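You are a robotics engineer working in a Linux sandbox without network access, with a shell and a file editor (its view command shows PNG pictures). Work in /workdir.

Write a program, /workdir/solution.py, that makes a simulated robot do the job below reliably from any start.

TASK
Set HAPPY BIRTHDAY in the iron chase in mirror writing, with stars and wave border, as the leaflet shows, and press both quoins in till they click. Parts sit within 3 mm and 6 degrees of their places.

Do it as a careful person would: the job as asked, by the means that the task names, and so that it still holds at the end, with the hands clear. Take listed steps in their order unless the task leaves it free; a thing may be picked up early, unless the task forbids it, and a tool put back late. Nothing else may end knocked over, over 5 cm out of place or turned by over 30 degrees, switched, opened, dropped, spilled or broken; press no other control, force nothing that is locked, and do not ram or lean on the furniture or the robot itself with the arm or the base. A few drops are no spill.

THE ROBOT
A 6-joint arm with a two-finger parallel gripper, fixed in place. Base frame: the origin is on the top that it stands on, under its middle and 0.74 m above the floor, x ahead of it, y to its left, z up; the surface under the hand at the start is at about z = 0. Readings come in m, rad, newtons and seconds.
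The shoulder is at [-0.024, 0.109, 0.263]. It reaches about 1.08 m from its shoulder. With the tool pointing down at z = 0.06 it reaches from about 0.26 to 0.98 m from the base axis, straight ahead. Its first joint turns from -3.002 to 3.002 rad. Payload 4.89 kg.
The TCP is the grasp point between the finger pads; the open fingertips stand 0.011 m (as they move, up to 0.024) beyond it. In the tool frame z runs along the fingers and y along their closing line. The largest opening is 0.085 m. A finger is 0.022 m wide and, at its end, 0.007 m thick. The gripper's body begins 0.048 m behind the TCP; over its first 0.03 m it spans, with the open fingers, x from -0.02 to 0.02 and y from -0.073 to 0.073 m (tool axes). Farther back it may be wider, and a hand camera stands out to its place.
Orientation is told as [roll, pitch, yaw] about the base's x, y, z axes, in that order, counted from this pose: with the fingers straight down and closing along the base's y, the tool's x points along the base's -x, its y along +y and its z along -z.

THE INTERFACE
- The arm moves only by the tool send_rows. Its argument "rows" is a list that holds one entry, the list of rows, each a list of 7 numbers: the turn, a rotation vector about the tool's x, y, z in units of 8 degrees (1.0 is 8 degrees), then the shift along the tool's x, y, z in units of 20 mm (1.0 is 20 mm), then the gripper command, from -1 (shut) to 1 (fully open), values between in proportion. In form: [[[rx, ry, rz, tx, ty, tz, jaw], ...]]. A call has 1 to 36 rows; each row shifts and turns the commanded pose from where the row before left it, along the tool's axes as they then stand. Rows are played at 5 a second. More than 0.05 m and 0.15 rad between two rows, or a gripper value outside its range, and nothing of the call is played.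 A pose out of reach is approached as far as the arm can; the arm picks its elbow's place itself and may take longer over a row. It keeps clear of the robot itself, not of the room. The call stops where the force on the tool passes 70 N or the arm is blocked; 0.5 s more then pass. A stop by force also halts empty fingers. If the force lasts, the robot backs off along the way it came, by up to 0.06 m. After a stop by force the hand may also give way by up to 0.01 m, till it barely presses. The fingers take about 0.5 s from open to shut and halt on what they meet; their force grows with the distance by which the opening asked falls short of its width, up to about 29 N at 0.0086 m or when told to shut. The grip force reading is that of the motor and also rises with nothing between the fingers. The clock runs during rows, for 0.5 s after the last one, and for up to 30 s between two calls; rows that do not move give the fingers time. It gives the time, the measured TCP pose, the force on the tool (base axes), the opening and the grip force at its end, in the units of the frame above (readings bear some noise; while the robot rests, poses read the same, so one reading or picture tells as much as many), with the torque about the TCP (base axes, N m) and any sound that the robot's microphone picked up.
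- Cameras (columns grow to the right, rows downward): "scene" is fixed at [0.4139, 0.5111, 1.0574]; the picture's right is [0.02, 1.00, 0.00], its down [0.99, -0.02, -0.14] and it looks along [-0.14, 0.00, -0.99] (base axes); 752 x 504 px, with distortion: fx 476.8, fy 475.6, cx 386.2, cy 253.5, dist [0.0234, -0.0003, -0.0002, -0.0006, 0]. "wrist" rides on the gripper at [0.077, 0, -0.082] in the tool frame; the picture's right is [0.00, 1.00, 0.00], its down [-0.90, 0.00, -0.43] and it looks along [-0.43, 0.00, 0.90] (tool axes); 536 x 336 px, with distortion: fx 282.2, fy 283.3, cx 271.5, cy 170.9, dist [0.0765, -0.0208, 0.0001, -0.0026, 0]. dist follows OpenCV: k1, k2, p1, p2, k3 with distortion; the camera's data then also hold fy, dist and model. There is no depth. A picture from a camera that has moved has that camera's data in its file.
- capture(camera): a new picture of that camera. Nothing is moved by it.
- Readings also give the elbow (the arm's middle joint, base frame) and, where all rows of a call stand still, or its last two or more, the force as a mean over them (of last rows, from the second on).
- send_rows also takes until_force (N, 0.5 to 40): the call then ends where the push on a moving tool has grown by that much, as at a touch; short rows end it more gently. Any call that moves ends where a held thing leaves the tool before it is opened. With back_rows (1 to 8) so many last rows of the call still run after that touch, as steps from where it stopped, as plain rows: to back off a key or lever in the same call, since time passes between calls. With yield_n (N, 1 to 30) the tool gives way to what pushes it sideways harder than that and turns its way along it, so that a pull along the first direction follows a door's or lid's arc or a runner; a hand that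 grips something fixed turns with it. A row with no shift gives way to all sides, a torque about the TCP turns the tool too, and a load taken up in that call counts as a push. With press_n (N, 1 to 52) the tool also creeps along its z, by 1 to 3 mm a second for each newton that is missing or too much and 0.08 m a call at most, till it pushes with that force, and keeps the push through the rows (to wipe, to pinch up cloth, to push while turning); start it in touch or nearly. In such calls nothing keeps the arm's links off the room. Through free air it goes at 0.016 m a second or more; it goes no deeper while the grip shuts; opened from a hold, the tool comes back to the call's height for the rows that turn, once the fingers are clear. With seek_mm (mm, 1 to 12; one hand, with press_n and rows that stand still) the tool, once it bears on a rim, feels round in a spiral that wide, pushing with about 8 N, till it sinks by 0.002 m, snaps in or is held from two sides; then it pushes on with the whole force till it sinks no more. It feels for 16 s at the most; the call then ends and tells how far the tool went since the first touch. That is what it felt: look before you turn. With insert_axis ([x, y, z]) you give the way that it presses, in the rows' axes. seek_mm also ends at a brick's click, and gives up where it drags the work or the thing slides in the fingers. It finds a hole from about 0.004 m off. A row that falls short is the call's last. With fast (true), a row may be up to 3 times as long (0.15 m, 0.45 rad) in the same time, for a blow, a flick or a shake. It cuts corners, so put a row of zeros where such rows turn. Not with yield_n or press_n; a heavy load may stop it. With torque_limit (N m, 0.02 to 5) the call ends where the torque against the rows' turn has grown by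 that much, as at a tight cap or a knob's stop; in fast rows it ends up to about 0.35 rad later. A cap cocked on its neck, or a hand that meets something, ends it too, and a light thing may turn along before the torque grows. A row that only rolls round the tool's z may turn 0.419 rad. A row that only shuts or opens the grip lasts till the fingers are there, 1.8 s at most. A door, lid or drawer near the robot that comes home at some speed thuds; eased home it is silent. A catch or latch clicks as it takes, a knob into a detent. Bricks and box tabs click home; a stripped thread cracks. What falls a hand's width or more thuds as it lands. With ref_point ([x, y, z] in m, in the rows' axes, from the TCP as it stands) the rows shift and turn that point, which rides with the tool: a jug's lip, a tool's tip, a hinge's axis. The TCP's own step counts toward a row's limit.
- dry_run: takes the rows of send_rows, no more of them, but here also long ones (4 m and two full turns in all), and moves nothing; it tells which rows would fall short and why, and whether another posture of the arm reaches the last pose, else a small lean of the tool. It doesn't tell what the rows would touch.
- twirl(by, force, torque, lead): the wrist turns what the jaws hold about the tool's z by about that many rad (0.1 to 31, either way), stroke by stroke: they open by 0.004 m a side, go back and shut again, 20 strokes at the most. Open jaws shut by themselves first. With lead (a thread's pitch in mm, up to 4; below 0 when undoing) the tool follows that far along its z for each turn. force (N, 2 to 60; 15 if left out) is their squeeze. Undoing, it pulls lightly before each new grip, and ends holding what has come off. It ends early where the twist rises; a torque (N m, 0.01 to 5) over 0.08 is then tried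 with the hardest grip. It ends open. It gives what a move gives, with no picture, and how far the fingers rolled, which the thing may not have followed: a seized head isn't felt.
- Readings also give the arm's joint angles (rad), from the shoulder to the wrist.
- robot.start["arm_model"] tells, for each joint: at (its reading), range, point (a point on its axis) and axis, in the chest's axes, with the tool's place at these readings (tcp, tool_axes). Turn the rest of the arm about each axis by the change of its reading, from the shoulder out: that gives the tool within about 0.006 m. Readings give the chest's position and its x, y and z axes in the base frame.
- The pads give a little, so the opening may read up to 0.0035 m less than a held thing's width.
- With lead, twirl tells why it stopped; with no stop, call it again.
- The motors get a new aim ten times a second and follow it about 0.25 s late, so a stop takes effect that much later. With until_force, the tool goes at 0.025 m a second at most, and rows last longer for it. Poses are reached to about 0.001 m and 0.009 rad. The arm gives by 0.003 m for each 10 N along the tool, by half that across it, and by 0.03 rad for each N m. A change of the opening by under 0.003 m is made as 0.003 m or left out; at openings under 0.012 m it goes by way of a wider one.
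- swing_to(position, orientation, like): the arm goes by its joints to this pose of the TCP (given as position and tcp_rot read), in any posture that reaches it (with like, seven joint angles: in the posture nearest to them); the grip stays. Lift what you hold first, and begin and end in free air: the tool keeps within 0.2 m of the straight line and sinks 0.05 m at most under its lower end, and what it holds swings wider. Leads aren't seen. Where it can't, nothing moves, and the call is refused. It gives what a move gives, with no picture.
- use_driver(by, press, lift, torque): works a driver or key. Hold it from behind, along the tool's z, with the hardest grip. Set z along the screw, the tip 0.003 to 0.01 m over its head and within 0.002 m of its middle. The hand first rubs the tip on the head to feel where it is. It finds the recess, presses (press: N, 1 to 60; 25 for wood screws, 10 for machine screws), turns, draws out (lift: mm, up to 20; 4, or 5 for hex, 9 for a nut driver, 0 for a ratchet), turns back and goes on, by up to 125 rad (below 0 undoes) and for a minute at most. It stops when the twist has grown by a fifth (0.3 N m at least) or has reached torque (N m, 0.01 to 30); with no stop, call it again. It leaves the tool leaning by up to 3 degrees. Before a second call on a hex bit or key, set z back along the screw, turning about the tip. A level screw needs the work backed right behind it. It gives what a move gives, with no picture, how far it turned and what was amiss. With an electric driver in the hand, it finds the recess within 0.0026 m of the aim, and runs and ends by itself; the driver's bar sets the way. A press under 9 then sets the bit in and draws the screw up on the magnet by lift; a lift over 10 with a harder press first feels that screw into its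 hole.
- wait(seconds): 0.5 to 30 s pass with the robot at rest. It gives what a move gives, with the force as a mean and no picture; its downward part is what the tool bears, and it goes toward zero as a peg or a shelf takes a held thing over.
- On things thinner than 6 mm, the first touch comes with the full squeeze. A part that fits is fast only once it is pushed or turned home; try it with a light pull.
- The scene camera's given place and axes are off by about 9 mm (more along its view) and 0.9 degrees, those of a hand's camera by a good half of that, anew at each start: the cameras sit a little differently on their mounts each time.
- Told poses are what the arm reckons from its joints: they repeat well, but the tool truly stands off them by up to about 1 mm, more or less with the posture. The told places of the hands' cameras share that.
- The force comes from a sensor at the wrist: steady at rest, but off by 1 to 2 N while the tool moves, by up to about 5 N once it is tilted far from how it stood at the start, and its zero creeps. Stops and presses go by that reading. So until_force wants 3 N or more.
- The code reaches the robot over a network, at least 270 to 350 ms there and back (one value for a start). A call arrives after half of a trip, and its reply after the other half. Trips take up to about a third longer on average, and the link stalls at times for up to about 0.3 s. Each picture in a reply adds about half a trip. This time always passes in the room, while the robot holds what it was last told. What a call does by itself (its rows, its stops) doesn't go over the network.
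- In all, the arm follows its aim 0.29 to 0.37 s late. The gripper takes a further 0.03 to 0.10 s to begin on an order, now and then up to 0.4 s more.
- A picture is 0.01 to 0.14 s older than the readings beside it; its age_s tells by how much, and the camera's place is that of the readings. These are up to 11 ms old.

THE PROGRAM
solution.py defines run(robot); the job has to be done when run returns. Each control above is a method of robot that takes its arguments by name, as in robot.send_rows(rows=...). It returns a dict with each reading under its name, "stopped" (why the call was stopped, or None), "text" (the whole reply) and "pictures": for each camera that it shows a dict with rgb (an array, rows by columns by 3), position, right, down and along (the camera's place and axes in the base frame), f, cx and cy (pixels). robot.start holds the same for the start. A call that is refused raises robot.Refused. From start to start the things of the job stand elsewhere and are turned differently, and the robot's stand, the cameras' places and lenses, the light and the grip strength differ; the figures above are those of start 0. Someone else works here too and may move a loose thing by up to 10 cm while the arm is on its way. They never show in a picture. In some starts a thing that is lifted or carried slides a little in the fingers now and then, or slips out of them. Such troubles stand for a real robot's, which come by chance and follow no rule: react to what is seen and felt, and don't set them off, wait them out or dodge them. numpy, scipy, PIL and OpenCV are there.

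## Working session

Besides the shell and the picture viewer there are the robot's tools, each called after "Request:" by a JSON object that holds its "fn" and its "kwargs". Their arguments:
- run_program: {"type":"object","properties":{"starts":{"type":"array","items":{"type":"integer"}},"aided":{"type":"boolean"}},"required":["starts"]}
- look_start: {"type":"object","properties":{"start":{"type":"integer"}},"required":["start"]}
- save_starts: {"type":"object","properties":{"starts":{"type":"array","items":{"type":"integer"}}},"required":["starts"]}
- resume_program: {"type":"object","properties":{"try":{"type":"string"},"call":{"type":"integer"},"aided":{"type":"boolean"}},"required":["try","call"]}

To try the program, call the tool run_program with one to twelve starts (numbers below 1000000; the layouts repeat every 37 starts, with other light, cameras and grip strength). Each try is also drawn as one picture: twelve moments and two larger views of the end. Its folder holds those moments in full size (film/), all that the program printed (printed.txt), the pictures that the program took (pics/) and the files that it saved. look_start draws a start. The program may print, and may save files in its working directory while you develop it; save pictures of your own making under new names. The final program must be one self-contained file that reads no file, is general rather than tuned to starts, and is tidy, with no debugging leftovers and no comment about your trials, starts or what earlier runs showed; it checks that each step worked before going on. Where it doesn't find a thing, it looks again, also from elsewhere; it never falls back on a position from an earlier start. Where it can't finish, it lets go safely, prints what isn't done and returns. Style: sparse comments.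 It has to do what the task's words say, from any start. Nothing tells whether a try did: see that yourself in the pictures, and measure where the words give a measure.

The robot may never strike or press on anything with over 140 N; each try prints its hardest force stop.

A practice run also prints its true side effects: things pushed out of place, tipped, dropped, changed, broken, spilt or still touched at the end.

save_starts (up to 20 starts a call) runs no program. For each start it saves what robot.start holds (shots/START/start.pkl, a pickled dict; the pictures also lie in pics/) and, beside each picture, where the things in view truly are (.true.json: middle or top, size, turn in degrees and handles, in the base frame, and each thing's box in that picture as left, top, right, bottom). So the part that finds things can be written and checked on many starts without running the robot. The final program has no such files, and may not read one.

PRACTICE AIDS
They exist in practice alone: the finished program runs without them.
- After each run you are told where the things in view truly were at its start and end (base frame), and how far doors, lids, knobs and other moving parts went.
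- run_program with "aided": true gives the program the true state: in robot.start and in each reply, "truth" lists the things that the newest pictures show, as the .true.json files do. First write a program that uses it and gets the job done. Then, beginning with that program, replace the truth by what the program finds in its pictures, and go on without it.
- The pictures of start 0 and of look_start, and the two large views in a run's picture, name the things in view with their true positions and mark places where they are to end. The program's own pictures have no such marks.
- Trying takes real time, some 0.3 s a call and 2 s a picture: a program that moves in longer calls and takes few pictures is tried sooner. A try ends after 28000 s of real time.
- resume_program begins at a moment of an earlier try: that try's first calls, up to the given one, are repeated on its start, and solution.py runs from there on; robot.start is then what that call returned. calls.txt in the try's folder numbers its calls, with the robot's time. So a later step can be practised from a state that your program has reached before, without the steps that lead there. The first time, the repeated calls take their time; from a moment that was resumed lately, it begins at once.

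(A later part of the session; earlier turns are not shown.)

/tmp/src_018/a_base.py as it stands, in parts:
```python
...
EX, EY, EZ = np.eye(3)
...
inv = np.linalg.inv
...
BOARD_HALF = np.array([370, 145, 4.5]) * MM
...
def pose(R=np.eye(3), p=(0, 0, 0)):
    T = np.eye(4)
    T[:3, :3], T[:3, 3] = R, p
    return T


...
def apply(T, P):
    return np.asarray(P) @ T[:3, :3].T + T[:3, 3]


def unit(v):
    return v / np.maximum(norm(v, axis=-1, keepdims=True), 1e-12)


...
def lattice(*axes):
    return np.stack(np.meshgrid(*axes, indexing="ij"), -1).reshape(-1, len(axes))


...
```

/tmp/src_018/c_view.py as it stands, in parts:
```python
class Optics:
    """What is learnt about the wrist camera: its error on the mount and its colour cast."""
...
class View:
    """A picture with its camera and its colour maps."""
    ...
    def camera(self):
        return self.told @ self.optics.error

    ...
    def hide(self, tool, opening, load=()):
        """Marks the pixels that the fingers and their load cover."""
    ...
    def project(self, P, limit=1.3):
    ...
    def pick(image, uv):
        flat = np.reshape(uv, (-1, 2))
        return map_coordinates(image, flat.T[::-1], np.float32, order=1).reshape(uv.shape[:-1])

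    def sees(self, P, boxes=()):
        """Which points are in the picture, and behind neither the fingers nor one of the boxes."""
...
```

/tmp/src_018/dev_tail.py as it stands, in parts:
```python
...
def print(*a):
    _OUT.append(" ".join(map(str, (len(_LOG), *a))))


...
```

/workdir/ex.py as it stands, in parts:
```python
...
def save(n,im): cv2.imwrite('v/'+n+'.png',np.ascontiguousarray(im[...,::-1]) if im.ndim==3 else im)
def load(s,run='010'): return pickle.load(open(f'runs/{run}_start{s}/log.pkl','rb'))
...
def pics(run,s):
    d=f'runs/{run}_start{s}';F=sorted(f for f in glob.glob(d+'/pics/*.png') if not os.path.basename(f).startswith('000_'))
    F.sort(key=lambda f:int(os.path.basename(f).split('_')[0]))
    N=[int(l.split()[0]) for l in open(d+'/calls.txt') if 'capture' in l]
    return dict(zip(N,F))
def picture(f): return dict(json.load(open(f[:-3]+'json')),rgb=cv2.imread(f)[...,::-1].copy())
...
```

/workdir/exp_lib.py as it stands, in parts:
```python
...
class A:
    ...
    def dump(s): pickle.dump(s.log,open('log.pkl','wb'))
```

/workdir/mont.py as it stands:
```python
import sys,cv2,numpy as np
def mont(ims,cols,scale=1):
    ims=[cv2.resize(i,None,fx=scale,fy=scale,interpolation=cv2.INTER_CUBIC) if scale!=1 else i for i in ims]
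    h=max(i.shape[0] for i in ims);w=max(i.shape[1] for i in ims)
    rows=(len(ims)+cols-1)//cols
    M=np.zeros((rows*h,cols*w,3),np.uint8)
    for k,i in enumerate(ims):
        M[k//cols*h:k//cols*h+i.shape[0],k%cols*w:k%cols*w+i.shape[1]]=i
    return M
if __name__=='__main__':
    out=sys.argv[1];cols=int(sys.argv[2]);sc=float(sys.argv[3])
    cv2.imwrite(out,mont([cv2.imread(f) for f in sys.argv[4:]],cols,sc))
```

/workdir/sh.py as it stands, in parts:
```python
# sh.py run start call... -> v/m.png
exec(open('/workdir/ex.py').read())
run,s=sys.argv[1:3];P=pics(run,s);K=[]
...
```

Request:
{"fn": "run_program", "kwargs": {"starts": [2,15,6,27], "aided": true}}

```text
start 2: the program ran to its end; ended at 105 s after 37 calls; force stops 0; side effects: none; picture: runs/019_start2/film.png
truly, at the start (base frame, m): iron chase middle [0.151, -0.51, 0.019], turned 68.0 degrees; star block middle [0.237, -0.126, 0.017], turned 175.0 degrees; letter h block middle [0.334, -0.363, 0.021], turned 148.0 degrees; letter a block middle [0.186, -0.691, 0.021], turned 5.0 degrees; letter p block middle [0.277, -0.179, 0.021], turned -147.0 degrees; letter p block middle [0.24, -0.345, 0.021], turned -93.0 degrees; letter y block middle [0.287, -0.878, 0.021], turned 162.0 degrees; star block middle [0.368, -0.834, 0.021], turned 62.0 degrees; letter b block middle [0.318, -0.656, 0.021], turned 102.0 degrees; letter i block middle [0.251, -0.244, 0.021], turned -132.0 degrees; letter r block middle [0.218, -0.861, 0.021], turned 128.0 degrees; letter t block middle [0.125, -0.349, 0.021], turned -90.0 degrees; letter h block middle [0.144, -0.666, 0.021], turned 35.0 degrees; letter d block middle [0.087, -0.291, 0.009], turned -62.0 degrees; letter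 a block middle [0.175, -0.789, 0.021], turned -87.0 degrees; letter y block middle [0.336, -0.152, 0.021], turned -159.0 degrees
truly, at the end (base frame, m): iron chase middle [0.151, -0.51, 0.019], turned 68.0 degrees; star block middle [0.237, -0.126, 0.017], turned 175.0 degrees; letter h block middle [0.334, -0.363, 0.021], turned 148.0 degrees; letter a block middle [0.186, -0.691, 0.021], turned 5.0 degrees; letter p block middle [0.277, -0.179, 0.021], turned -147.0 degrees; letter p block middle [0.24, -0.345, 0.021], turned -93.0 degrees; letter y block middle [0.287, -0.878, 0.021], turned 162.0 degrees; star block middle [0.368, -0.834, 0.021], turned 62.0 degrees; letter b block middle [0.318, -0.656, 0.021], turned 102.0 degrees; letter i block middle [0.251, -0.244, 0.021], turned -132.0 degrees; letter r block middle [0.218, -0.861, 0.021], turned 128.0 degrees; letter t block middle [0.125, -0.349, 0.021], turned -90.0 degrees; letter h block middle [0.144, -0.666, 0.021], turned 35.0 degrees; letter d block middle [0.087, -0.291, 0.009], turned -62.0 degrees; letter a block middle [0.175, -0.789, 0.021], turned -87.0 degrees; letter y block middle [0.336, -0.152, 0.021], turned -159.0 degrees

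start 15: the program ran to its end; ended at 89 s after 39 calls; force stops 0; side effects: none; picture: runs/019_start15/film.png
truly, at the start (base frame, m): iron chase middle [0.528, -0.305, 0.019], turned -125.0 degrees; star block middle [0.42, -0.058, 0.021], turned -39.0 degrees; letter h block middle [0.51, -0.108, 0.021], turned 54.0 degrees; letter a block middle [0.696, -0.517, 0.021], turned 40.0 degrees; letter p block middle [0.276, -0.362, 0.012], turned -38.0 degrees; letter p block middle [0.449, -0.12, 0.021], turned 97.0 degrees; letter y block middle [0.853, -0.31, 0.01], turned 4.0 degrees; star block middle [0.837, -0.515, 0.011], turned 114.0 degrees; letter b block middle [0.732, -0.364, 0.021], turned 71.0 degrees; letter i block middle [0.205, -0.093, 0.021], turned -68.0 degrees; letter r block middle [0.764, -0.458, 0.021], turned 13.0 degrees; letter t block middle [0.328, -0.25, 0.017], turned -39.0 degrees; letter h block middle [0.602, -0.424, 0.021], turned -45.0 degrees; letter d block middle [0.345, -0.047, 0.021], turned -73.0 degrees; letter a block middle [0.759, -0.572, 0.017], turned -90.0 degrees; letter y block middle [0.448, 0.042, 0.021], turned -31.0 degrees
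truly, at the end (base frame, m): iron chase middle [0.528, -0.305, 0.019], turned -125.0 degrees; star block middle [0.42, -0.058, 0.021], turned -39.0 degrees; letter h block middle [0.51, -0.108, 0.021], turned 54.0 degrees; letter a block middle [0.696, -0.517, 0.021], turned 40.0 degrees; letter p block middle [0.276, -0.362, 0.012], turned -38.0 degrees; letter p block middle [0.449, -0.12, 0.021], turned 97.0 degrees; letter y block middle [0.853, -0.31, 0.01], turned 4.0 degrees; star block middle [0.837, -0.515, 0.011], turned 114.0 degrees; letter b block middle [0.732, -0.364, 0.021], turned 71.0 degrees; letter i block middle [0.205, -0.093, 0.021], turned -68.0 degrees; letter r block middle [0.764, -0.458, 0.021], turned 13.0 degrees; letter t block middle [0.328, -0.25, 0.017], turned -39.0 degrees; letter h block middle [0.602, -0.424, 0.021], turned -45.0 degrees; letter d block middle [0.345, -0.047, 0.021], turned -73.0 degrees; letter a block middle [0.759, -0.572, 0.017], turned -90.0 degrees; letter y block middle [0.448, 0.042, 0.021], turned -31.0 degrees

start 6: the program ran to its end; ended at 152 s after 54 calls; force stops 0; side effects: none; picture: runs/019_start6/film.png
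truly, at the start (base frame, m): iron chase middle [0.21, -0.535, 0.017], turned 177.0 degrees; star block middle [0.44, -0.256, 0.021], turned -170.0 degrees; letter h block middle [0.367, -0.428, 0.021], turned -144.0 degrees; letter a block middle [0.225, -0.782, 0.021], turned -96.0 degrees; letter p block middle [0.274, -0.194, 0.021], turned 99.0 degrees; letter p block middle [0.285, -0.41, 0.021], turned 148.0 degrees; letter y block middle [0.366, -0.942, 0.017], turned 11.0 degrees; star block middle [0.31, -0.856, 0.021], turned -128.0 degrees; letter b block middle [0.378, -0.713, 0.021], turned 69.0 degrees; letter i block middle [0.255, -0.241, 0.021], turned -112.0 degrees; letter r block middle [0.273, -0.911, 0.021], turned -85.0 degrees; letter t block middle [0.156, -0.386, 0.012], turned -178.0 degrees; letter h block middle [0.234, -0.716, 0.021], turned -40.0 degrees; letter d block middle [0.154, -0.291, 0.017], turned 123.0 degrees; letter a block middle [0.203, -0.819, 0.021], turned -92.0 degrees; letter y block middle [0.414, -0.201, 0.021], turned -58.0 degrees
truly, at the end (base frame, m): iron chase middle [0.21, -0.535, 0.017], turned 177.0 degrees; star block middle [0.44, -0.256, 0.021], turned -170.0 degrees; letter h block middle [0.367, -0.428, 0.021], turned -144.0 degrees; letter a block middle [0.225, -0.782, 0.021], turned -96.0 degrees; letter p block middle [0.274, -0.194, 0.021], turned 99.0 degrees; letter p block middle [0.285, -0.41, 0.021], turned 148.0 degrees; letter y block middle [0.366, -0.942, 0.017], turned 11.0 degrees; star block middle [0.31, -0.856, 0.021], turned -128.0 degrees; letter b block middle [0.378, -0.713, 0.021], turned 69.0 degrees; letter i block middle [0.255, -0.241, 0.021], turned -112.0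 degrees; letter r block middle [0.273, -0.911, 0.021], turned -85.0 degrees; letter t block middle [0.156, -0.386, 0.012], turned -178.0 degrees; letter h block middle [0.234, -0.716, 0.021], turned -40.0 degrees; letter d block middle [0.154, -0.291, 0.017], turned 123.0 degrees; letter a block middle [0.203, -0.819, 0.021], turned -92.0 degrees; letter y block middle [0.414, -0.201, 0.021], turned -58.0 degrees

start 27: the program ran to its end; ended at 177 s after 61 calls; force stops 1, the hardest at 70 N; side effects: none; picture: runs/019_start27/film.png
truly, at the start (base frame, m): iron chase middle [0.275, -0.51, 0.019], turned -90.0 degrees; star block middle [0.372, -0.245, 0.021], turned -41.0 degrees; letter h block middle [0.419, -0.353, 0.021], turned 122.0 degrees; letter a block middle [0.235, -0.714, 0.021], turned -124.0 degrees; letter p block middle [0.294, -0.155, 0.021], turned -117.0 degrees; letter p block middle [0.298, -0.33, 0.021], turned -50.0 degrees; letter y block middle [0.391, -0.859, 0.021], turned -76.0 degrees; star block middle [0.249, -0.839, 0.021], turned -40.0 degrees; letter b block middle [0.39, -0.628, 0.021], turned 103.0 degrees; letter i block middle [0.201, -0.178, 0.021], turned 3.0 degrees; letter r block middle [0.351, -0.811, 0.021], turned -90.0 degrees; letter t block middle [0.17, -0.267, 0.021], turned 158.0 degrees; letter h block middle [0.153, -0.663, 0.017], turned -81.0 degrees; letter d block middle [0.285, -0.204, 0.021], turned -50.0 degrees; letter a block middle [0.241, -0.661, 0.021], turned -153.0 degrees; letter y block middle [0.466, -0.232, 0.017], turned -86.0 degrees
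truly, at the end (base frame, m): iron chase middle [0.275, -0.51, 0.019], turned -90.0 degrees; star block middle [0.372, -0.245, 0.021], turned -41.0 degrees; letter h block middle [0.419, -0.353, 0.021], turned 122.0 degrees; letter a block middle [0.235, -0.714, 0.021], turned -124.0 degrees; letter p block middle [0.294, -0.155, 0.021], turned -117.0 degrees; letter p block middle [0.298, -0.33, 0.021], turned -50.0 degrees; letter y block middle [0.391, -0.859, 0.021], turned -76.0 degrees; star block middle [0.249, -0.839, 0.021], turned -40.0 degrees; letter b block middle [0.39, -0.628, 0.021], turned 103.0 degrees; letter i block middle [0.201, -0.178, 0.021], turned 3.0 degrees; letter r block middle [0.351, -0.811, 0.021], turned -90.0 degrees; letter t block middle [0.17, -0.267, 0.021], turned 158.0 degrees; letter h block middle [0.153, -0.663, 0.017], turned -81.0 degrees; letter d block middle [0.285, -0.204, 0.021], turned -50.0 degrees; letter a block middle [0.241, -0.661, 0.021], turned -153.0 degrees; letter y block middle [0.466, -0.232, 0.017], turned -86.0 degrees
```

```bash
cd /workdir; export OMP_NUM_THREADS=1; for s in 2 15 6 27; do cut -c1-600 runs/019_start$s/out.txt; echo; done; cat > t33.py <<'E'
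exec(open('/workdir/ex.py').read())
run,s=sys.argv[1],int(sys.argv[2])
B,err=pickle.load(open(f'runs/{run}_start{s}/board.pkl','rb'));o=Optics();o.error=err
P=pics(run,s);ks=sorted(P)[11:]
bench=B@pose(p=-EZ*BOARD_HALF[2]);ims=[]
for k in ks:
    v=View(picture(P[k]),o);im=np.clip(v.rgb*1.5,0,255).astype(np.uint8)
    for y,z,c in ((0.07,0.535,(255,0,0)),(0.07,0.57,(0,255,0)),(0.39,0.535,(0,0,255))):
        for x in np.arange(-0.8,0.7,0.05):
            u=v.project(apply(bench,np.array([x,y,z])));cv2.circle(im,tuple(u.round().astype(int)),2 if abs(x)>1e-6 else 4,c,-1)
    cv2.putText(im,str(k)+str((apply(inv(bench),v.camera[:3,3])*1e3).round()),(5,15),0,0.5,(255,255,0));ims.append(im)
while len(ims)%3: ims.append(ims[0]*0)
save('b',np.vstack([np.hstack(ims[i:i+3]) for i in range(0,len(ims),3)]))
E
python3 t33.py 019 15
```

```text
26 Trying another viewpoint: no free path
26 Trying another viewpoint: no free path
26 Trying another viewpoint: no free path
29 Trying another viewpoint: no free path
29 Trying another viewpoint: no free path
29 Trying another viewpoint: no free path
29 Trying another viewpoint: no free path
29 Trying another viewpoint: no free path
29 Trying another viewpoint: no free path
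37 [(-0.35, (0, 1, 0.35), 24, True), (-0.35, (0, 1, -0.1), 26, True), (-0.35, (0.6, 1, -0.4), 26, False), (-0.1, (0, 1, 0.35), 29, True), (-0.1, (0, 1, -0.1), 29, False), (-0.1, (0.6, 1, -0.4), 29, False), (0.15, (0, 1, 0.35), 31, True), (0.15, (0, 1, -0.1), 33, True), (0.15, (0.6, 1, -0.4), 37, True)]

21 Trying another viewpoint: no free path
21 Trying another viewpoint: no free path
21 Trying another viewpoint: no free path
39 [(-0.35, (0, 1, 0.35), 23, True), (-0.35, (0, 1, -0.1), 25, True), (-0.35, (0.6, 1, -0.4), 27, True), (-0.1, (0, 1, 0.35), 29, True), (-0.1, (0, 1, -0.1), 31, True), (-0.1, (0.6, 1, -0.4), 33, True), (0.15, (0, 1, 0.35), 35, True), (0.15, (0, 1, -0.1), 37, True), (0.15, (0.6, 1, -0.4), 39, True)]

26 BACK OUT time: 59.2
position: [0.2295, -0.3071, 0.6283]
tcp_rot: [0.728, -0.487, -0.22]
force: [2.0, 1.4, 0.6]
moment: [-0.26, 0.18, 0.01]
opening: 0.0851
grip_force: 0.0
joint angles: [-1.758, 0.01, 0.0, 1.112, 0.34, 1.19, -1.885]
elbow: [0.0661, -0.0051, 0.6881]
out of reach, approached as far as the arm can: row 27 (row 27: the arm would meet the robot's body; short by 0.004 m and 0.017 rad)
joints allo [-1.758, 0.01, 0.0, 1.112, 0.34, 1.19, -1.885]
27 Trying another viewpoint: out of reach
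30 BACK OUT time: 66.8
position: [0.2308, -0.301, 0.6707]
tcp_rot: [0.736, -0.459, -0.209]
force: [2.4, 1.4, 0.9]
moment: [-0.27, 0.25, 0.05]
opening: 0.0851
grip_force: 0.1
joint angles: [-1.742, 0.066, 0.0, 0.923, 0.209, 1.21, -1.862]
elbow: [0.062, -0.0289, 0.687]
out of reach, approached as far as the arm can: row 13 (row 13: the arm would meet the robot's body; short by 0.01 m and 0.035 rad)
joints allow [-1.742, 0.066, 0.0, 0.923, 0.209, 1.21, -1.862]
31 Trying another viewpoint: out of reach
40 BACK OUT time: 106.6
position: [0.2594, -0.3999, 0.7459]
tcp_rot: [0.422, -0.251, -0.99]
force: [0.6, 1.0, 0.4]
moment: [-0.24, 0.05, -0.12]
opening: 0.0851
grip_force: 0.0
joint angles: [-1.689, 0.058, 0.0, 0.709, 0.663, 1.093, -0.78]
elbow: [0.064, -0.025, 0.687]
out of reach, approached as far as the arm can: row 14 (row 14: the arm would meet the robot's body; short by 0.006 m and 0.017 rad)
joints all [-1.689, 0.058, 0.0, 0.709, 0.663, 1.093, -0.78]
41 Trying another viewpoint: out of reach
42 BACK OUT time: 110.7
position: [0.2082, -0.4215, 0.6955]
tcp_rot: [0.569, 0.003, -1.183]
force: [1.4, 1.3, 0.5]
moment: [-0.25, 0.16, -0.1]
opening: 0.0851
grip_force: 0.1
joint angles: [-1.799, 0.136, 0.0, 0.744, 0.522, 1.117, -0.698]
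elbow: [0.054, -0.0569, 0.684]
out of reach, approached as far as the arm can: row 7 (row 7: the arm would meet the robot's body; short by 0.009 m and 0.052 rad)
joints allo [-1.799, 0.136, 0.0, 0.744, 0.522, 1.117, -0.698]
43 Trying another viewpoint: out of reach
44 BACK OUT time: 113.5
position: [0.2301, -0.4098, 0.7221]
tcp_rot: [0.503, -0.143, -1.031]
force: [0.7, 0.8, -0.1]
moment: [-0.2, 0.04, -0.12]
opening: 0.0851
grip_force: 0.0
joint angles: [-1.752, 0.112, 0.0, 0.693, 0.552, 1.11, -0.817]
elbow: [0.058, -0.0481, 0.6849]
out of reach, approached as far as the arm can: row 1 (row 1: the arm would meet the robot's body; short by 0.011 m and 0.052 rad)
joints al [-1.752, 0.112, 0.0, 0.693, 0.552, 1.11, -0.817]
45 Trying another viewpoint: out of reach
54 [(-0.35, (0, 1, 0.35), 25, True), (-0.35, (0, 1, -0.1), 29, True), (-0.35, (0.6, 1, -0.4), 33, True), (-0.1, (0, 1, 0.35), 36, True), (-0.1, (0, 1, -0.1), 38, True), (-0.1, (0.6, 1, -0.4), 45, False), (0.15, (0, 1, 0.35), 48, True), (0.15, (0, 1, -0.1), 52, True), (0.15, (0.6, 1, -0.4), 54, True)]

27 BACK OUT time: 62.7
position: [0.2345, -0.2616, 0.6522]
tcp_rot: [0.995, -0.127, -0.516]
force: [-0.9, 1.6, -0.3]
moment: [-0.2, -0.08, -0.26]
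opening: 0.0851
grip_force: 0.2
joint angles: [-1.747, 0.012, 0.0, 1.091, 0.145, 1.218, -1.485]
elbow: [0.066, -0.0061, 0.6881]
out of reach, approached as far as the arm can: row 2 (row 2: the arm would meet the robot's body; short by 0.008 m and 0.052 rad)
joints  [-1.747, 0.012, 0.0, 1.091, 0.145, 1.218, -1.485]
28 Trying another viewpoint: out of reach
35 BACK OUT time: 97.4
position: [0.3134, -0.0372, 0.7089]
tcp_rot: [-0.591, 0.117, -0.127]
force: [-0.4, 0.0, 0.7]
moment: [0.1, -0.06, 0.08]
opening: 0.0851
grip_force: 0.0
joint angles: [-0.141, -0.297, 0.0, 1.176, 0.773, 2.164, -0.016]
elbow: [-0.0619, 0.024, 0.6699]
joints allow a turn about the tool's z of: [2.967, -2.967]
the wrist leant on something, up to 39 N
chest position: [-0.0002, 0.0001, 0.263] [-0.141, -0.297, 0.0, 1.176, 0.773, 2.164, -0.016]
36 Trying another viewpoint: stopped in row 19: the arm was blocked; the commanded pose is now the measured one
37 BACK OUT time: 102.6
position: [0.3202, -0.0859, 0.7284]
tcp_rot: [-0.623, -0.112, -0.41]
force: [-0.1, 0.2, 0.3]
moment: [0.05, -0.01, 0.06]
opening: 0.0851
grip_force: 0.1
joint angles: [-0.286, -0.309, 0.0, 1.176, 0.888, 2.203, 0.154]
elbow: [-0.062, 0.0431, 0.6679]
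joints allow a turn about the tool's z of: [2.793, -3.142]
the wrist leant on something, up to 20 N
chest position: [-0.0002, 0.0001, 0.263 [-0.286, -0.309, 0.0, 1.176, 0.888, 2.203, 0.154]
38 Trying another viewpoint: stopped in row 9: the arm was blocked; the commanded pose is now the measured one
39 BACK OUT time: 106.2
position: [0.3184, -0.0623, 0.7182]
tcp_rot: [-0.6, -0.005, -0.285]
force: [-0.3, 0.4, 0.5]
moment: [0.04, -0.05, 0.09]
opening: 0.0851
grip_force: 0.0
joint angles: [-0.225, -0.304, 0.0, 1.173, 0.834, 2.171, 0.072]
elbow: [-0.0618, 0.0351, 0.6691]
joints allow a turn about the tool's z of: [2.967, -3.142]
the wrist leant on something, up to 49 N
chest position: [-0.0001, 0.0001, 0.263 [-0.225, -0.304, 0.0, 1.173, 0.834, 2.171, 0.072]
40 Trying another viewpoint: stopped in row 5: the arm was blocked; the commanded pose is now the measured one
45 BACK OUT time: 118.6
position: [0.2627, -0.3393, 0.7469]
tcp_rot: [-0.141, -0.389, -0.267]
force: [0.0, 0.2, 1.4]
moment: [0.02, 0.09, 0.0]
opening: 0.0851
grip_force: 0.1
joint angles: [-1.607, -0.246, 0.0, 1.058, 1.051, 1.23, -1.271]
elbow: [0.0712, 0.1029, 0.6751]
out of reach, approached as far as the arm can: row 10 (row 10: the arm would meet the robot's body; short by 0.01 m and 0.017 rad)
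joints al [-1.607, -0.246, 0.0, 1.058, 1.051, 1.23, -1.271]
46 Trying another viewpoint: out of reach
47 BACK OUT time: 125.0
position: [0.3312, -0.2806, 0.7396]
tcp_rot: [0.464, -0.449, -0.847]
force: [0.6, 0.9, 0.6]
moment: [-0.14, 0.18, -0.11]
opening: 0.0851
grip_force: 0.1
joint angles: [-1.592, -0.264, 0.0, 1.098, 0.81, 0.937, -0.86]
elbow: [0.069, 0.111, 0.6731]
out of reach, approached as far as the arm can: row 18 (row 18: the arm would meet the robot's body; short by 0.007 m and 0.017 rad)
joints al [-1.592, -0.264, 0.0, 1.098, 0.81, 0.937, -0.86]
48 Trying another viewpoint: out of reach
49 BACK OUT time: 128.5
position: [0.3355, -0.2901, 0.7502]
tcp_rot: [0.492, -0.462, -0.929]
force: [0.1, 0.8, 0.7]
moment: [-0.11, 0.1, -0.07]
opening: 0.0851
grip_force: 0.1
joint angles: [-1.595, -0.26, 0.0, 1.089, 0.848, 0.909, -0.778]
elbow: [0.0698, 0.1091, 0.6739]
out of reach, approached as far as the arm can: row 3 (row 3: the arm would meet the robot's body; short by 0.01 m and 0.035 rad)
joints all [-1.595, -0.26, 0.0, 1.089, 0.848, 0.909, -0.778]
50 Trying another viewpoint: out of reach
51 BACK OUT time: 136.1
position: [0.458, -0.2727, 0.7516]
tcp_rot: [0.428, -0.661, -0.457]
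force: [-0.8, 1.4, -0.2]
moment: [-0.18, -0.04, -0.18]
opening: 0.0851
grip_force: 0.1
joint angles: [-1.276, -0.14, 0.0, 1.08, 1.051, 0.806, -0.923]
elbow: [0.0501, 0.0579, 0.684]
joints allow a turn about the tool's z of: [3.84, -2.094]
chest position: [-0.0001, -0.0, 0.263]
chest axes: [[1.0, 0.0001, 0.0], [-0.0001, [-1.276, -0.14, 0.0, 1.08, 1.051, 0.806, -0.923]
52 Trying another viewpoint: stopped in row 22: the force on the tool passed its limit at 70 N (the readings are from after the stop); the commanded pose is now the measured one
55 short [ 13.2 -14.8   5.8   8.2   3.1  -1.4]
61 [(-0.35, (0, 1, 0.35), 25, True), (-0.35, (0, 1, -0.1), 30, True), (-0.35, (0.6, 1, -0.4), 34, True), (-0.1, (0, 1, 0.35), 40, False), (-0.1, (0, 1, -0.1), 42, True), (-0.1, (0.6, 1, -0.4), 44, True), (0.15, (0, 1, 0.35), 50, False), (0.15, (0, 1, -0.1), 58, True), (0.15, (0.6, 1, -0.4), 61, True)]
```

View /workdir/v/b.png

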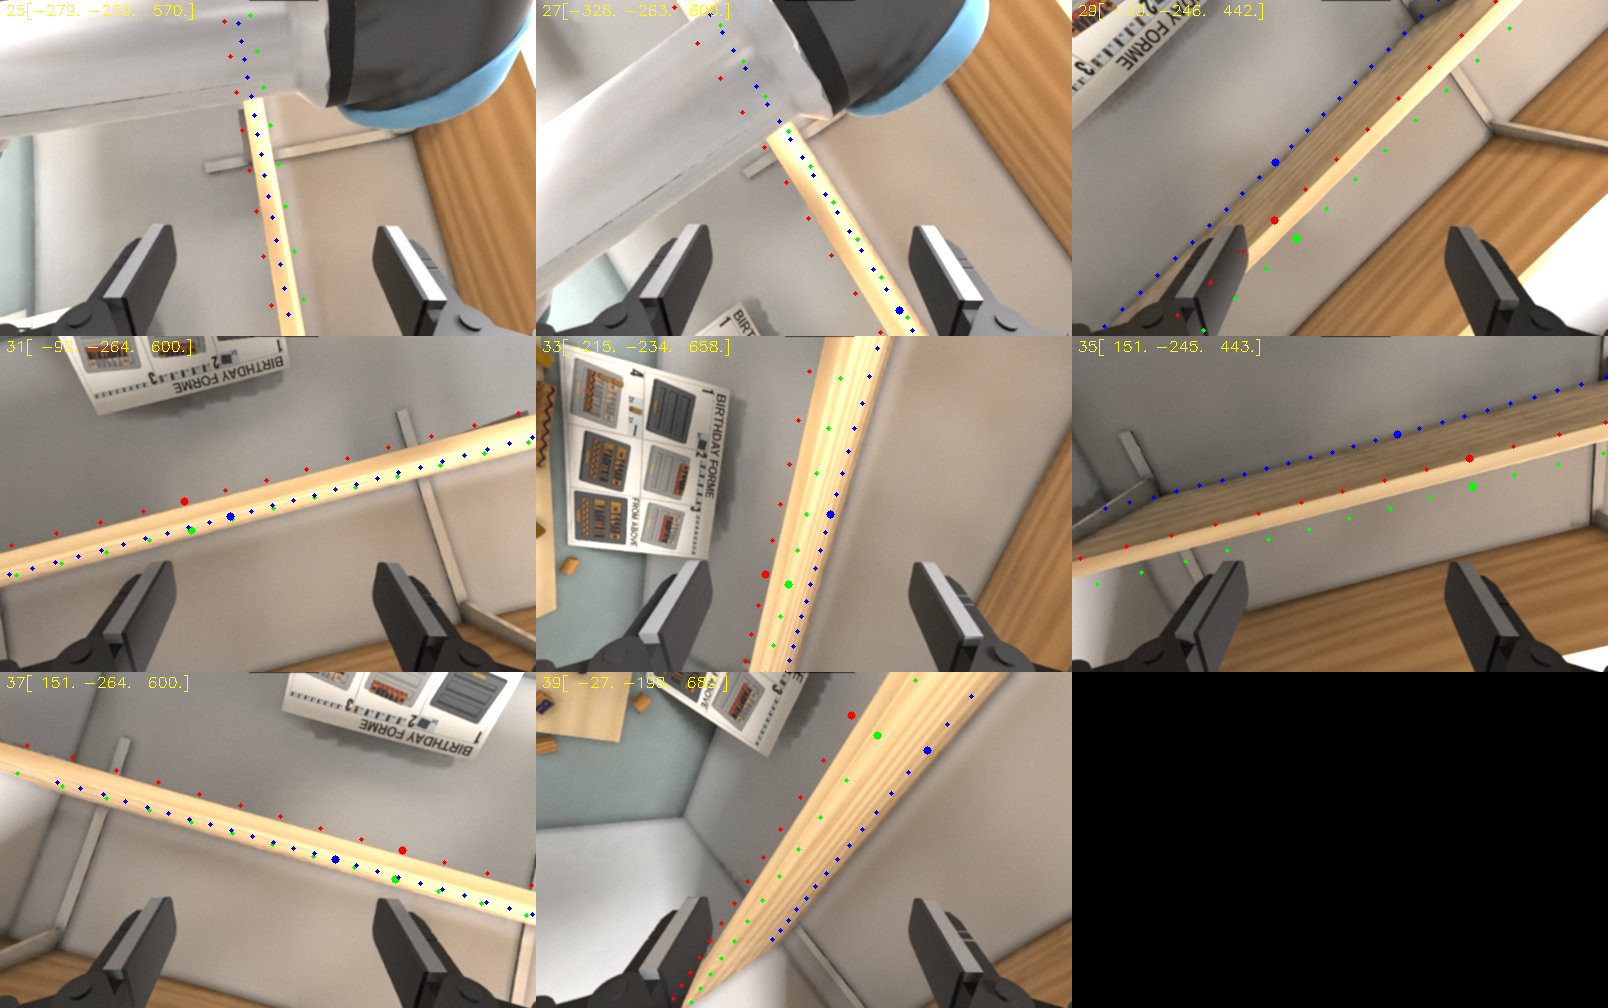

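```bash
cd /workdir; export OMP_NUM_THREADS=1; python3 t33.py 019 2; cp v/b.png v/a.png;  cat > t34.py <<'E'
exec(open('/workdir/ex.py').read())
import scipy.ndimage as ni
for s in map(int,sys.argv[1:]):
    run='019'
    B,err=pickle.load(open(f'runs/{run}_start{s}/board.pkl','rb'));o=Optics();o.error=err
    P=pics(run,s);ks=sorted(P)[11:]
    bench=B@pose(p=-EZ*BOARD_HALF[2])
    ys,zs=np.arange(0.0,0.45,0.001),np.arange(0.45,1.05,0.001)
    xs=np.arange(-0.3,0.3,0.02)
    G=lattice(ys,zs,xs)[:,[2,0,1]].reshape(len(ys),len(zs),len(xs),3);W=apply(bench,G)
    acc=[]
    for k in ks:
        v=View(picture(P[k]),o);t=v.told@inv(pose(np.array([[0,-0.9,-0.43],[1,0,0],[0,-0.43,0.9]]),(0.077,0,-0.082)));v.hide(t,0.085)
        X=apply(inv(v.camera),W);ok=v.sees(W)&(X[...,2]>0.1)
        h=np.where(ok,v.pick(v.hue,v.project(W)),np.nan)
        acc.append(np.nanmedian(h,2))
    A=np.array(acc);m=np.nanmin(A,0)
    im=np.nan_to_num(np.clip((m-0.05)/0.6,0,1)*255).astype(np.uint8).T[::-1]
    im=np.dstack([im]*3).copy()
    for y in np.arange(0,0.45,0.05): im[::4,int(y*1000)]=(255,0,0)
    for z in np.arange(0.5,1.05,0.05): im[599-int(round((z-0.45)*1000)),::4]=(0,255,0)
    pickle.dump(im,open(f'/tmp/sh{s}.pkl','wb'))
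save('c',np.hstack([pickle.load(open(f'/tmp/sh{s}.pkl','rb')) for s in sys.argv[1:]]))
E
python3 t34.py 15 2 6 27 2>&1 | grep -v -i -e warn -e nanm
```

```text
(no output)
```

View /workdir/v/c.png

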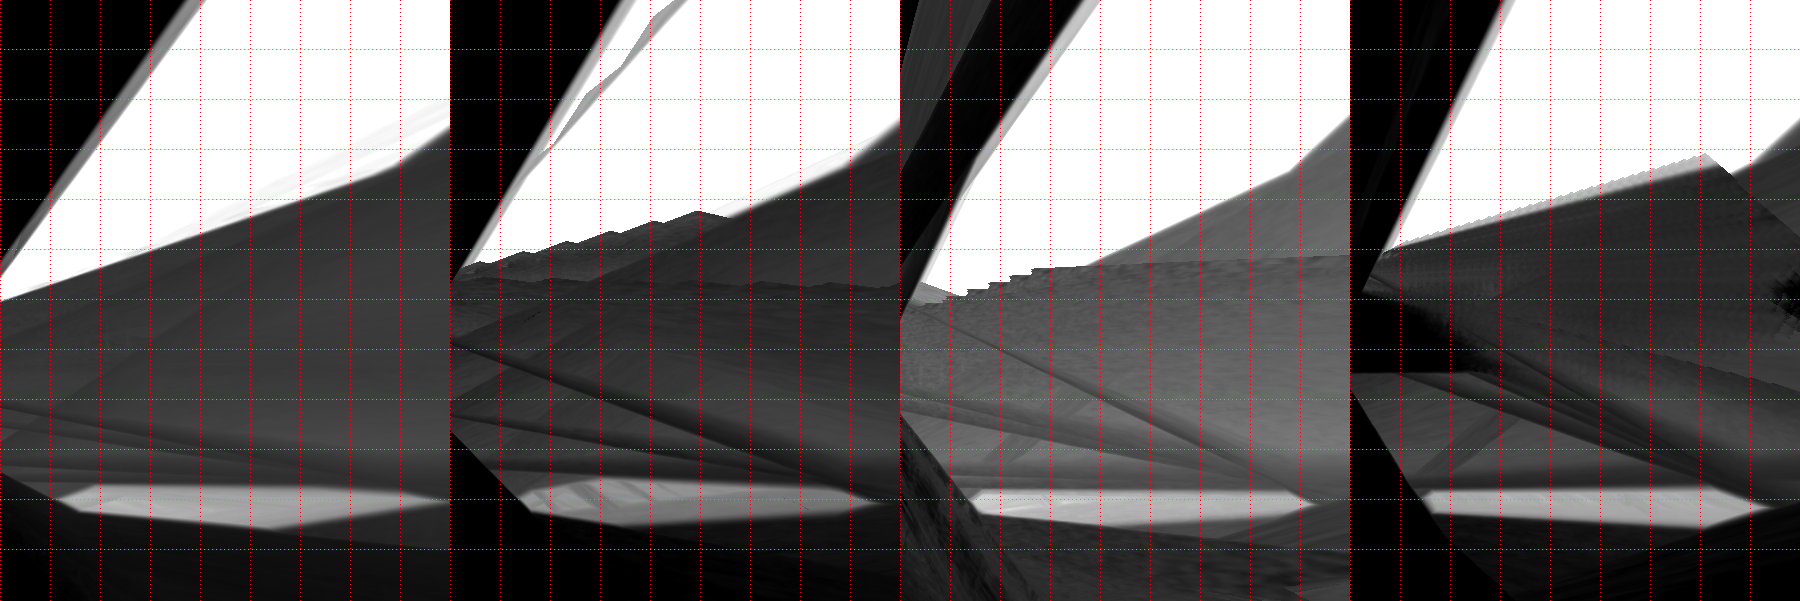

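```bash
cd /workdir; cat t25.py | head -40; echo ....; cat t29.py | head -30; echo ...; cat t30.py | head -40; python3 -c "import matplotlib; print(matplotlib.__version__)"
```

```text
exec(open('/workdir/rp.py').read())
import re
out={}
for run,s in [('018',2),('018',15),('018',27),('018',6),('018',13),('017',6),('017',28),('017',45),('017',25),('017',31),('017',36)]:
    st,L=pickle.load(open(f'runs/{run}_start{s}/log.pkl','rb'))
    try:
        K=sorted(pics(run,s));b=bench_from(run,s,K[20]);B=b.board.pose
    except Exception as e: print(run,s,e);continue
    R=[(np.array(r['joint angles']),np.array(r['elbow']),'upper arm' in str(r.get('stopped')),i+1) for i,(n,k,r) in enumerate(L) if 'joint angles' in r]
    out[run,s]=(B,b.arm.model.origin,R);print(run,s,B[:3,3],yaw(B),sum(r[2] for r in R),flush=True)
    del L,b
pickle.dump(out,open('/tmp/shelf.pkl','wb'))
....
exec(open('/workdir/rp.py').read())
rows=pickle.load(open('/tmp/shelf2.pkl','rb'))
groups={}
for r in rows: groups.setdefault({2:0,15:1,6:2,8:2,27:3,28:3}.get(r[1]%37,4),[]).append(r)
im=np.full((900,1400,3),255,np.uint8)
for g in range(4):
    R=groups[g];ox,oy=(g%2)*700,(g//2)*450
    c={0:-1.15,1:-.7,2:-1.1,3:-1.05}[g]
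    for r in sorted(R,key=lambda r:r[2]):
        x,y=int(ox+350+(r[4]-c)*900),int(oy+430-(r[5]-.1)*480)
        if ox<x<ox+700 and oy<y<oy+450: cv2.circle(im,(x,y),3 if r[2] else 2,(255,0,0) if r[2] else (0,0,200),-1)
    st=pickle.load(open(f'shots/{R[0][1]%37}/start.pkl','rb'));m=Kinematics(st)
    r=R[0];ahead=np.array([np.cos(r[4]),np.sin(r[4]),0]);side=np.cross(EZ,ahead);u=ahead*np.sin(r[5])+EZ*np.cos(r[5])
    bench=pose(np.c_[np.cross(side,u),side,u],(0.06,0,0.263))@inv(r[3]);shelf=box((-2, 0.07, 0.535), (1, 0.5, 0.57), bench)
    Q=lattice(np.arange(c-.38,c+.38,.002),np.arange(.1,1,.01));q=np.c_[Q,np.tile([1.9,2.4,1.57,0],(len(Q),1))]
    d=(box_distance(shelf,m.solve(m.forward(q))[2][:,14:])-m.RADII[14:]).min(1)
    for a,b in Q[np.abs(d)<.0005]: cv2.circle(im,(int(ox+350+(a-c)*900),int(oy+430-(b-.1)*480)),1,(0,160,0),-1)
    cv2.putText(im,str(R[0][1])+' q1c=%.2f'%c,(ox+5,oy+20),0,.6,(0,0,0));cv2.rectangle(im,(ox,oy),(ox+700,oy+450),(0,0,0))
save('m',im)
...
exec(open('/workdir/rp.py').read())
out=pickle.load(open('/tmp/shelf.pkl','rb'));BO={s%37:B for (run,s),(B,o,R) in out.items()};ims=[]
for s in (2,15,6,27):
    st=pickle.load(open(f'shots/{s}/start.pkl','rb'));v=View(st['pictures']['scene'],Optics());im=v.rgb.copy();bench=BO[s]@pose(p=-EZ*BOARD_HALF[2])
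    for z,c in ((.57,(255,0,0)),):
        for u in v.project(apply(bench,lattice(np.arange(-.7,.7,.02),(.07,),(z,)))):cv2.circle(im,tuple(u.astype(int)),1,c,-1)
    print(s,apply(inv(bench),v.camera[:3,3]));ims.append(cv2.resize(im,(752,504)))
save('m',np.vstack([np.hstack(ims[:2]),np.hstack(ims[2:])]))Traceback (most recent call last):
  File "<string>", line 1, in <module>
    import matplotlib; print(matplotlib.__version__)
    ^^^^^^^^^^^^^^^^^
ModuleNotFoundError: No module named 'matplotlib'
```

```bash
cd /workdir; export OMP_NUM_THREADS=1; grep -l "shelf2" t2*.py; cat t27.py | head -30; cat > t35.py <<'E'
exec(open('/workdir/rp.py').read())
rows=pickle.load(open('/tmp/shelf2.pkl','rb'))
print(len(rows),rows[0])
E
python3 t35.py
```

```text
t27.py
t28.py
t29.py
exec(open('/workdir/rp.py').read())
out=pickle.load(open('/tmp/shelf.pkl','rb'))
BO={s%37:B for (run,s),(B,o,R) in out.items()};BO[22]=pickle.load(open('/tmp/b_017_59.pkl','rb'))[0];BO[5]=pickle.load(open('/tmp/b_013_5.pkl','rb'))[0]
def walk(x,acc):
    if isinstance(x,dict):
        if 'joint angles' in x: acc.append((np.array(x['joint angles']),'upper arm' in str(x.get('stopped'))))
    elif isinstance(x,(list,tuple)):
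        for y in x: walk(y,acc)
data=[]
for (run,s),(B,o,R) in out.items(): data+=[(run,s,q[0],q[1],b) for q,e,b,i in R]
for run in ('007','010'):
    for s in (2,5,6,8,15,22):
        f=f'runs/{run}_start{s}/log.pkl'
        if os.path.exists(f):
            acc=[];walk(pickle.load(open(f,'rb')),acc);data+=[(run,s,q[0],q[1],b) for q,b in acc]
data+=[('014',6,-1.108,.637,True),('015',8,-1.215,.723,True)]
rows=[]
for run,s,q1,q2,b in data:
    bench=BO[s%37]@pose(p=-EZ*BOARD_HALF[2]);ahead=np.array([np.cos(q1),np.sin(q1),0]);side=np.cross(EZ,ahead);u=ahead*np.sin(q2)+EZ*np.cos(q2);w=np.cross(side,u)
    F=inv(bench)@pose(np.c_[w,side,u],(0.06,0,0.263))
    rows.append((run,s,b,F,q1,q2))
pickle.dump(rows,open('/tmp/shelf2.pkl','wb'))
print(len(rows),sum(r[2] for r in rows),Kinematics(pickle.load(open('shots/2/start.pkl','rb'))).origin)
for run,s,b,F,q1,q2 in rows:
    if b:
        e=apply(F,[0,0,.425]);print(run,s,round(q1,3),round(q2,3),'elbow',e,'side',F[:3,1])
5714 ('018', 2, False, array([[ 0.541,  0.066,  0.839, -0.51 ],
       [-0.036,  0.998, -0.055, -0.201],
       [-0.84 ,  0.   ,  0.542,  0.263],
       [ 0.   ,  0.   ,  0.   ,  1.   ]]), np.float64(-1.637), np.float64(0.998))
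```

```bash
cd /workdir; export OMP_NUM_THREADS=1; cat > t35.py <<'E'
exec(open('/workdir/rp.py').read())
rows=pickle.load(open('/tmp/shelf2.pkl','rb'))
# cross-sections: the shelf's front edges in the upper arm's frame (w, side, along)
im=np.full((1000,1500,3),255,np.uint8)
col={2:(255,0,0),15:(255,0,255),6:(255,128,0),8:(200,200,0),27:(0,160,0)}
for run,s,b,F,q1,q2 in sorted(rows,key=lambda r:r[2]):
    Fi=inv(F);d=Fi[:3,0]
    n=unit(np.cross(d,EZ))
    best=None
    for z in (0.539,0.56):
        p=apply(Fi,[F[0,3],0.08,z]);c=np.array([0,0.138,0])
        nn=n*np.sign(n@Fi[:3,1])
        dist=(p-c)@nn
        t=-((p-c)[:2]@d[:2])/(d[:2]@d[:2]);along=(p+t*d)[2]
        if best is None or dist<best[0]:best=(dist,np.degrees(np.arctan2(nn[0],nn[1])),along,z)
    dist,ang,along,z=best
    if b: print(run,s,round(q1,3),round(q2,3),'dist %.0f ang %.0f along %.0f z %.2f'%(dist*1e3,ang,along*1e3,z), 'd',d.round(2))
    if dist<0.13:
        cv2.circle(im,(int(100+(along-0.2)*3500),int(490-(dist-0.04)*5000)),4 if b else 2,col.get(s%37,(0,0,0)) if b else (100,100,255),-1)
        cv2.circle(im,(int(750+ang*8),int(990-(dist-0.04)*5000)),4 if b else 2,col.get(s%37,(0,0,0)) if b else (100,100,255),-1)
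for d in np.arange(0.04,0.13,0.01):
    for o in (490,990): im[int(o-(d-0.04)*5000),::3]=0;cv2.putText(im,'%d'%round(d*1e3),(0,int(o-(d-0.04)*5000)),0,.5,(0,0,0))
for a in np.arange(0.2,0.6,0.05): im[:500:3,int(100+(a-0.2)*3500)]=0;cv2.putText(im,'%d'%round(a*1e3),(int(100+(a-0.2)*3500),15),0,.5,(0,0,0))
for a in range(-90,91,15): im[500::3,int(750+a*8)]=0;cv2.putText(im,'%d'%a,(750+a*8,520),0,.5,(0,0,0))
save('m',im)
E
python3 t35.py
```

```text
018 2 -1.068 0.41 dist 96 ang 31 along 345 z 0.56 d [ 0.8  -0.48  0.35]
018 2 -1.148 0.426 dist 98 ang 26 along 346 z 0.56 d [ 0.83 -0.41  0.38]
018 2 -1.154 0.421 dist 100 ang 26 along 345 z 0.56 d [ 0.83 -0.41  0.37]
018 2 -1.154 0.422 dist 99 ang 26 along 345 z 0.56 d [ 0.83 -0.41  0.37]
018 2 -1.15 0.426 dist 98 ang 26 along 346 z 0.56 d [ 0.83 -0.41  0.38]
018 2 -1.089 0.41 dist 97 ang 30 along 345 z 0.56 d [ 0.81 -0.46  0.35]
018 2 -1.091 0.41 dist 97 ang 30 along 345 z 0.56 d [ 0.81 -0.46  0.35]
018 2 -1.208 0.447 dist 100 ang 23 along 348 z 0.56 d [ 0.84 -0.36  0.4 ]
018 2 -1.211 0.449 dist 100 ang 23 along 348 z 0.56 d [ 0.84 -0.35  0.41]
018 2 -1.122 0.415 dist 98 ang 28 along 345 z 0.56 d [ 0.82 -0.43  0.36]
018 15 -0.745 0.602 dist 103 ang 3 along 364 z 0.56 d [ 0.82 -0.04  0.57]
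018 15 -0.651 0.44 dist 94 ang 8 along 335 z 0.56 d [ 0.9  -0.13  0.42]
018 15 -0.649 0.438 dist 93 ang 9 along 334 z 0.56 d [ 0.9  -0.14  0.42]
018 15 -0.653 0.44 dist 94 ang 8 along 335 z 0.56 d [ 0.9  -0.13  0.42]
018 15 -0.648 0.436 dist 93 ang 9 along 334 z 0.56 d [ 0.9  -0.14  0.42]
018 15 -0.7 0.49 dist 98 ang 6 along 342 z 0.56 d [ 0.88 -0.08  0.47]
014 6 -1.108 0.637 dist 104 ang 32 along 410 z 0.56 d [ 0.72 -0.45  0.53]
015 8 -1.215 0.723 dist 104 ang 26 along 437 z 0.56 d [ 0.7  -0.35  0.62]
```

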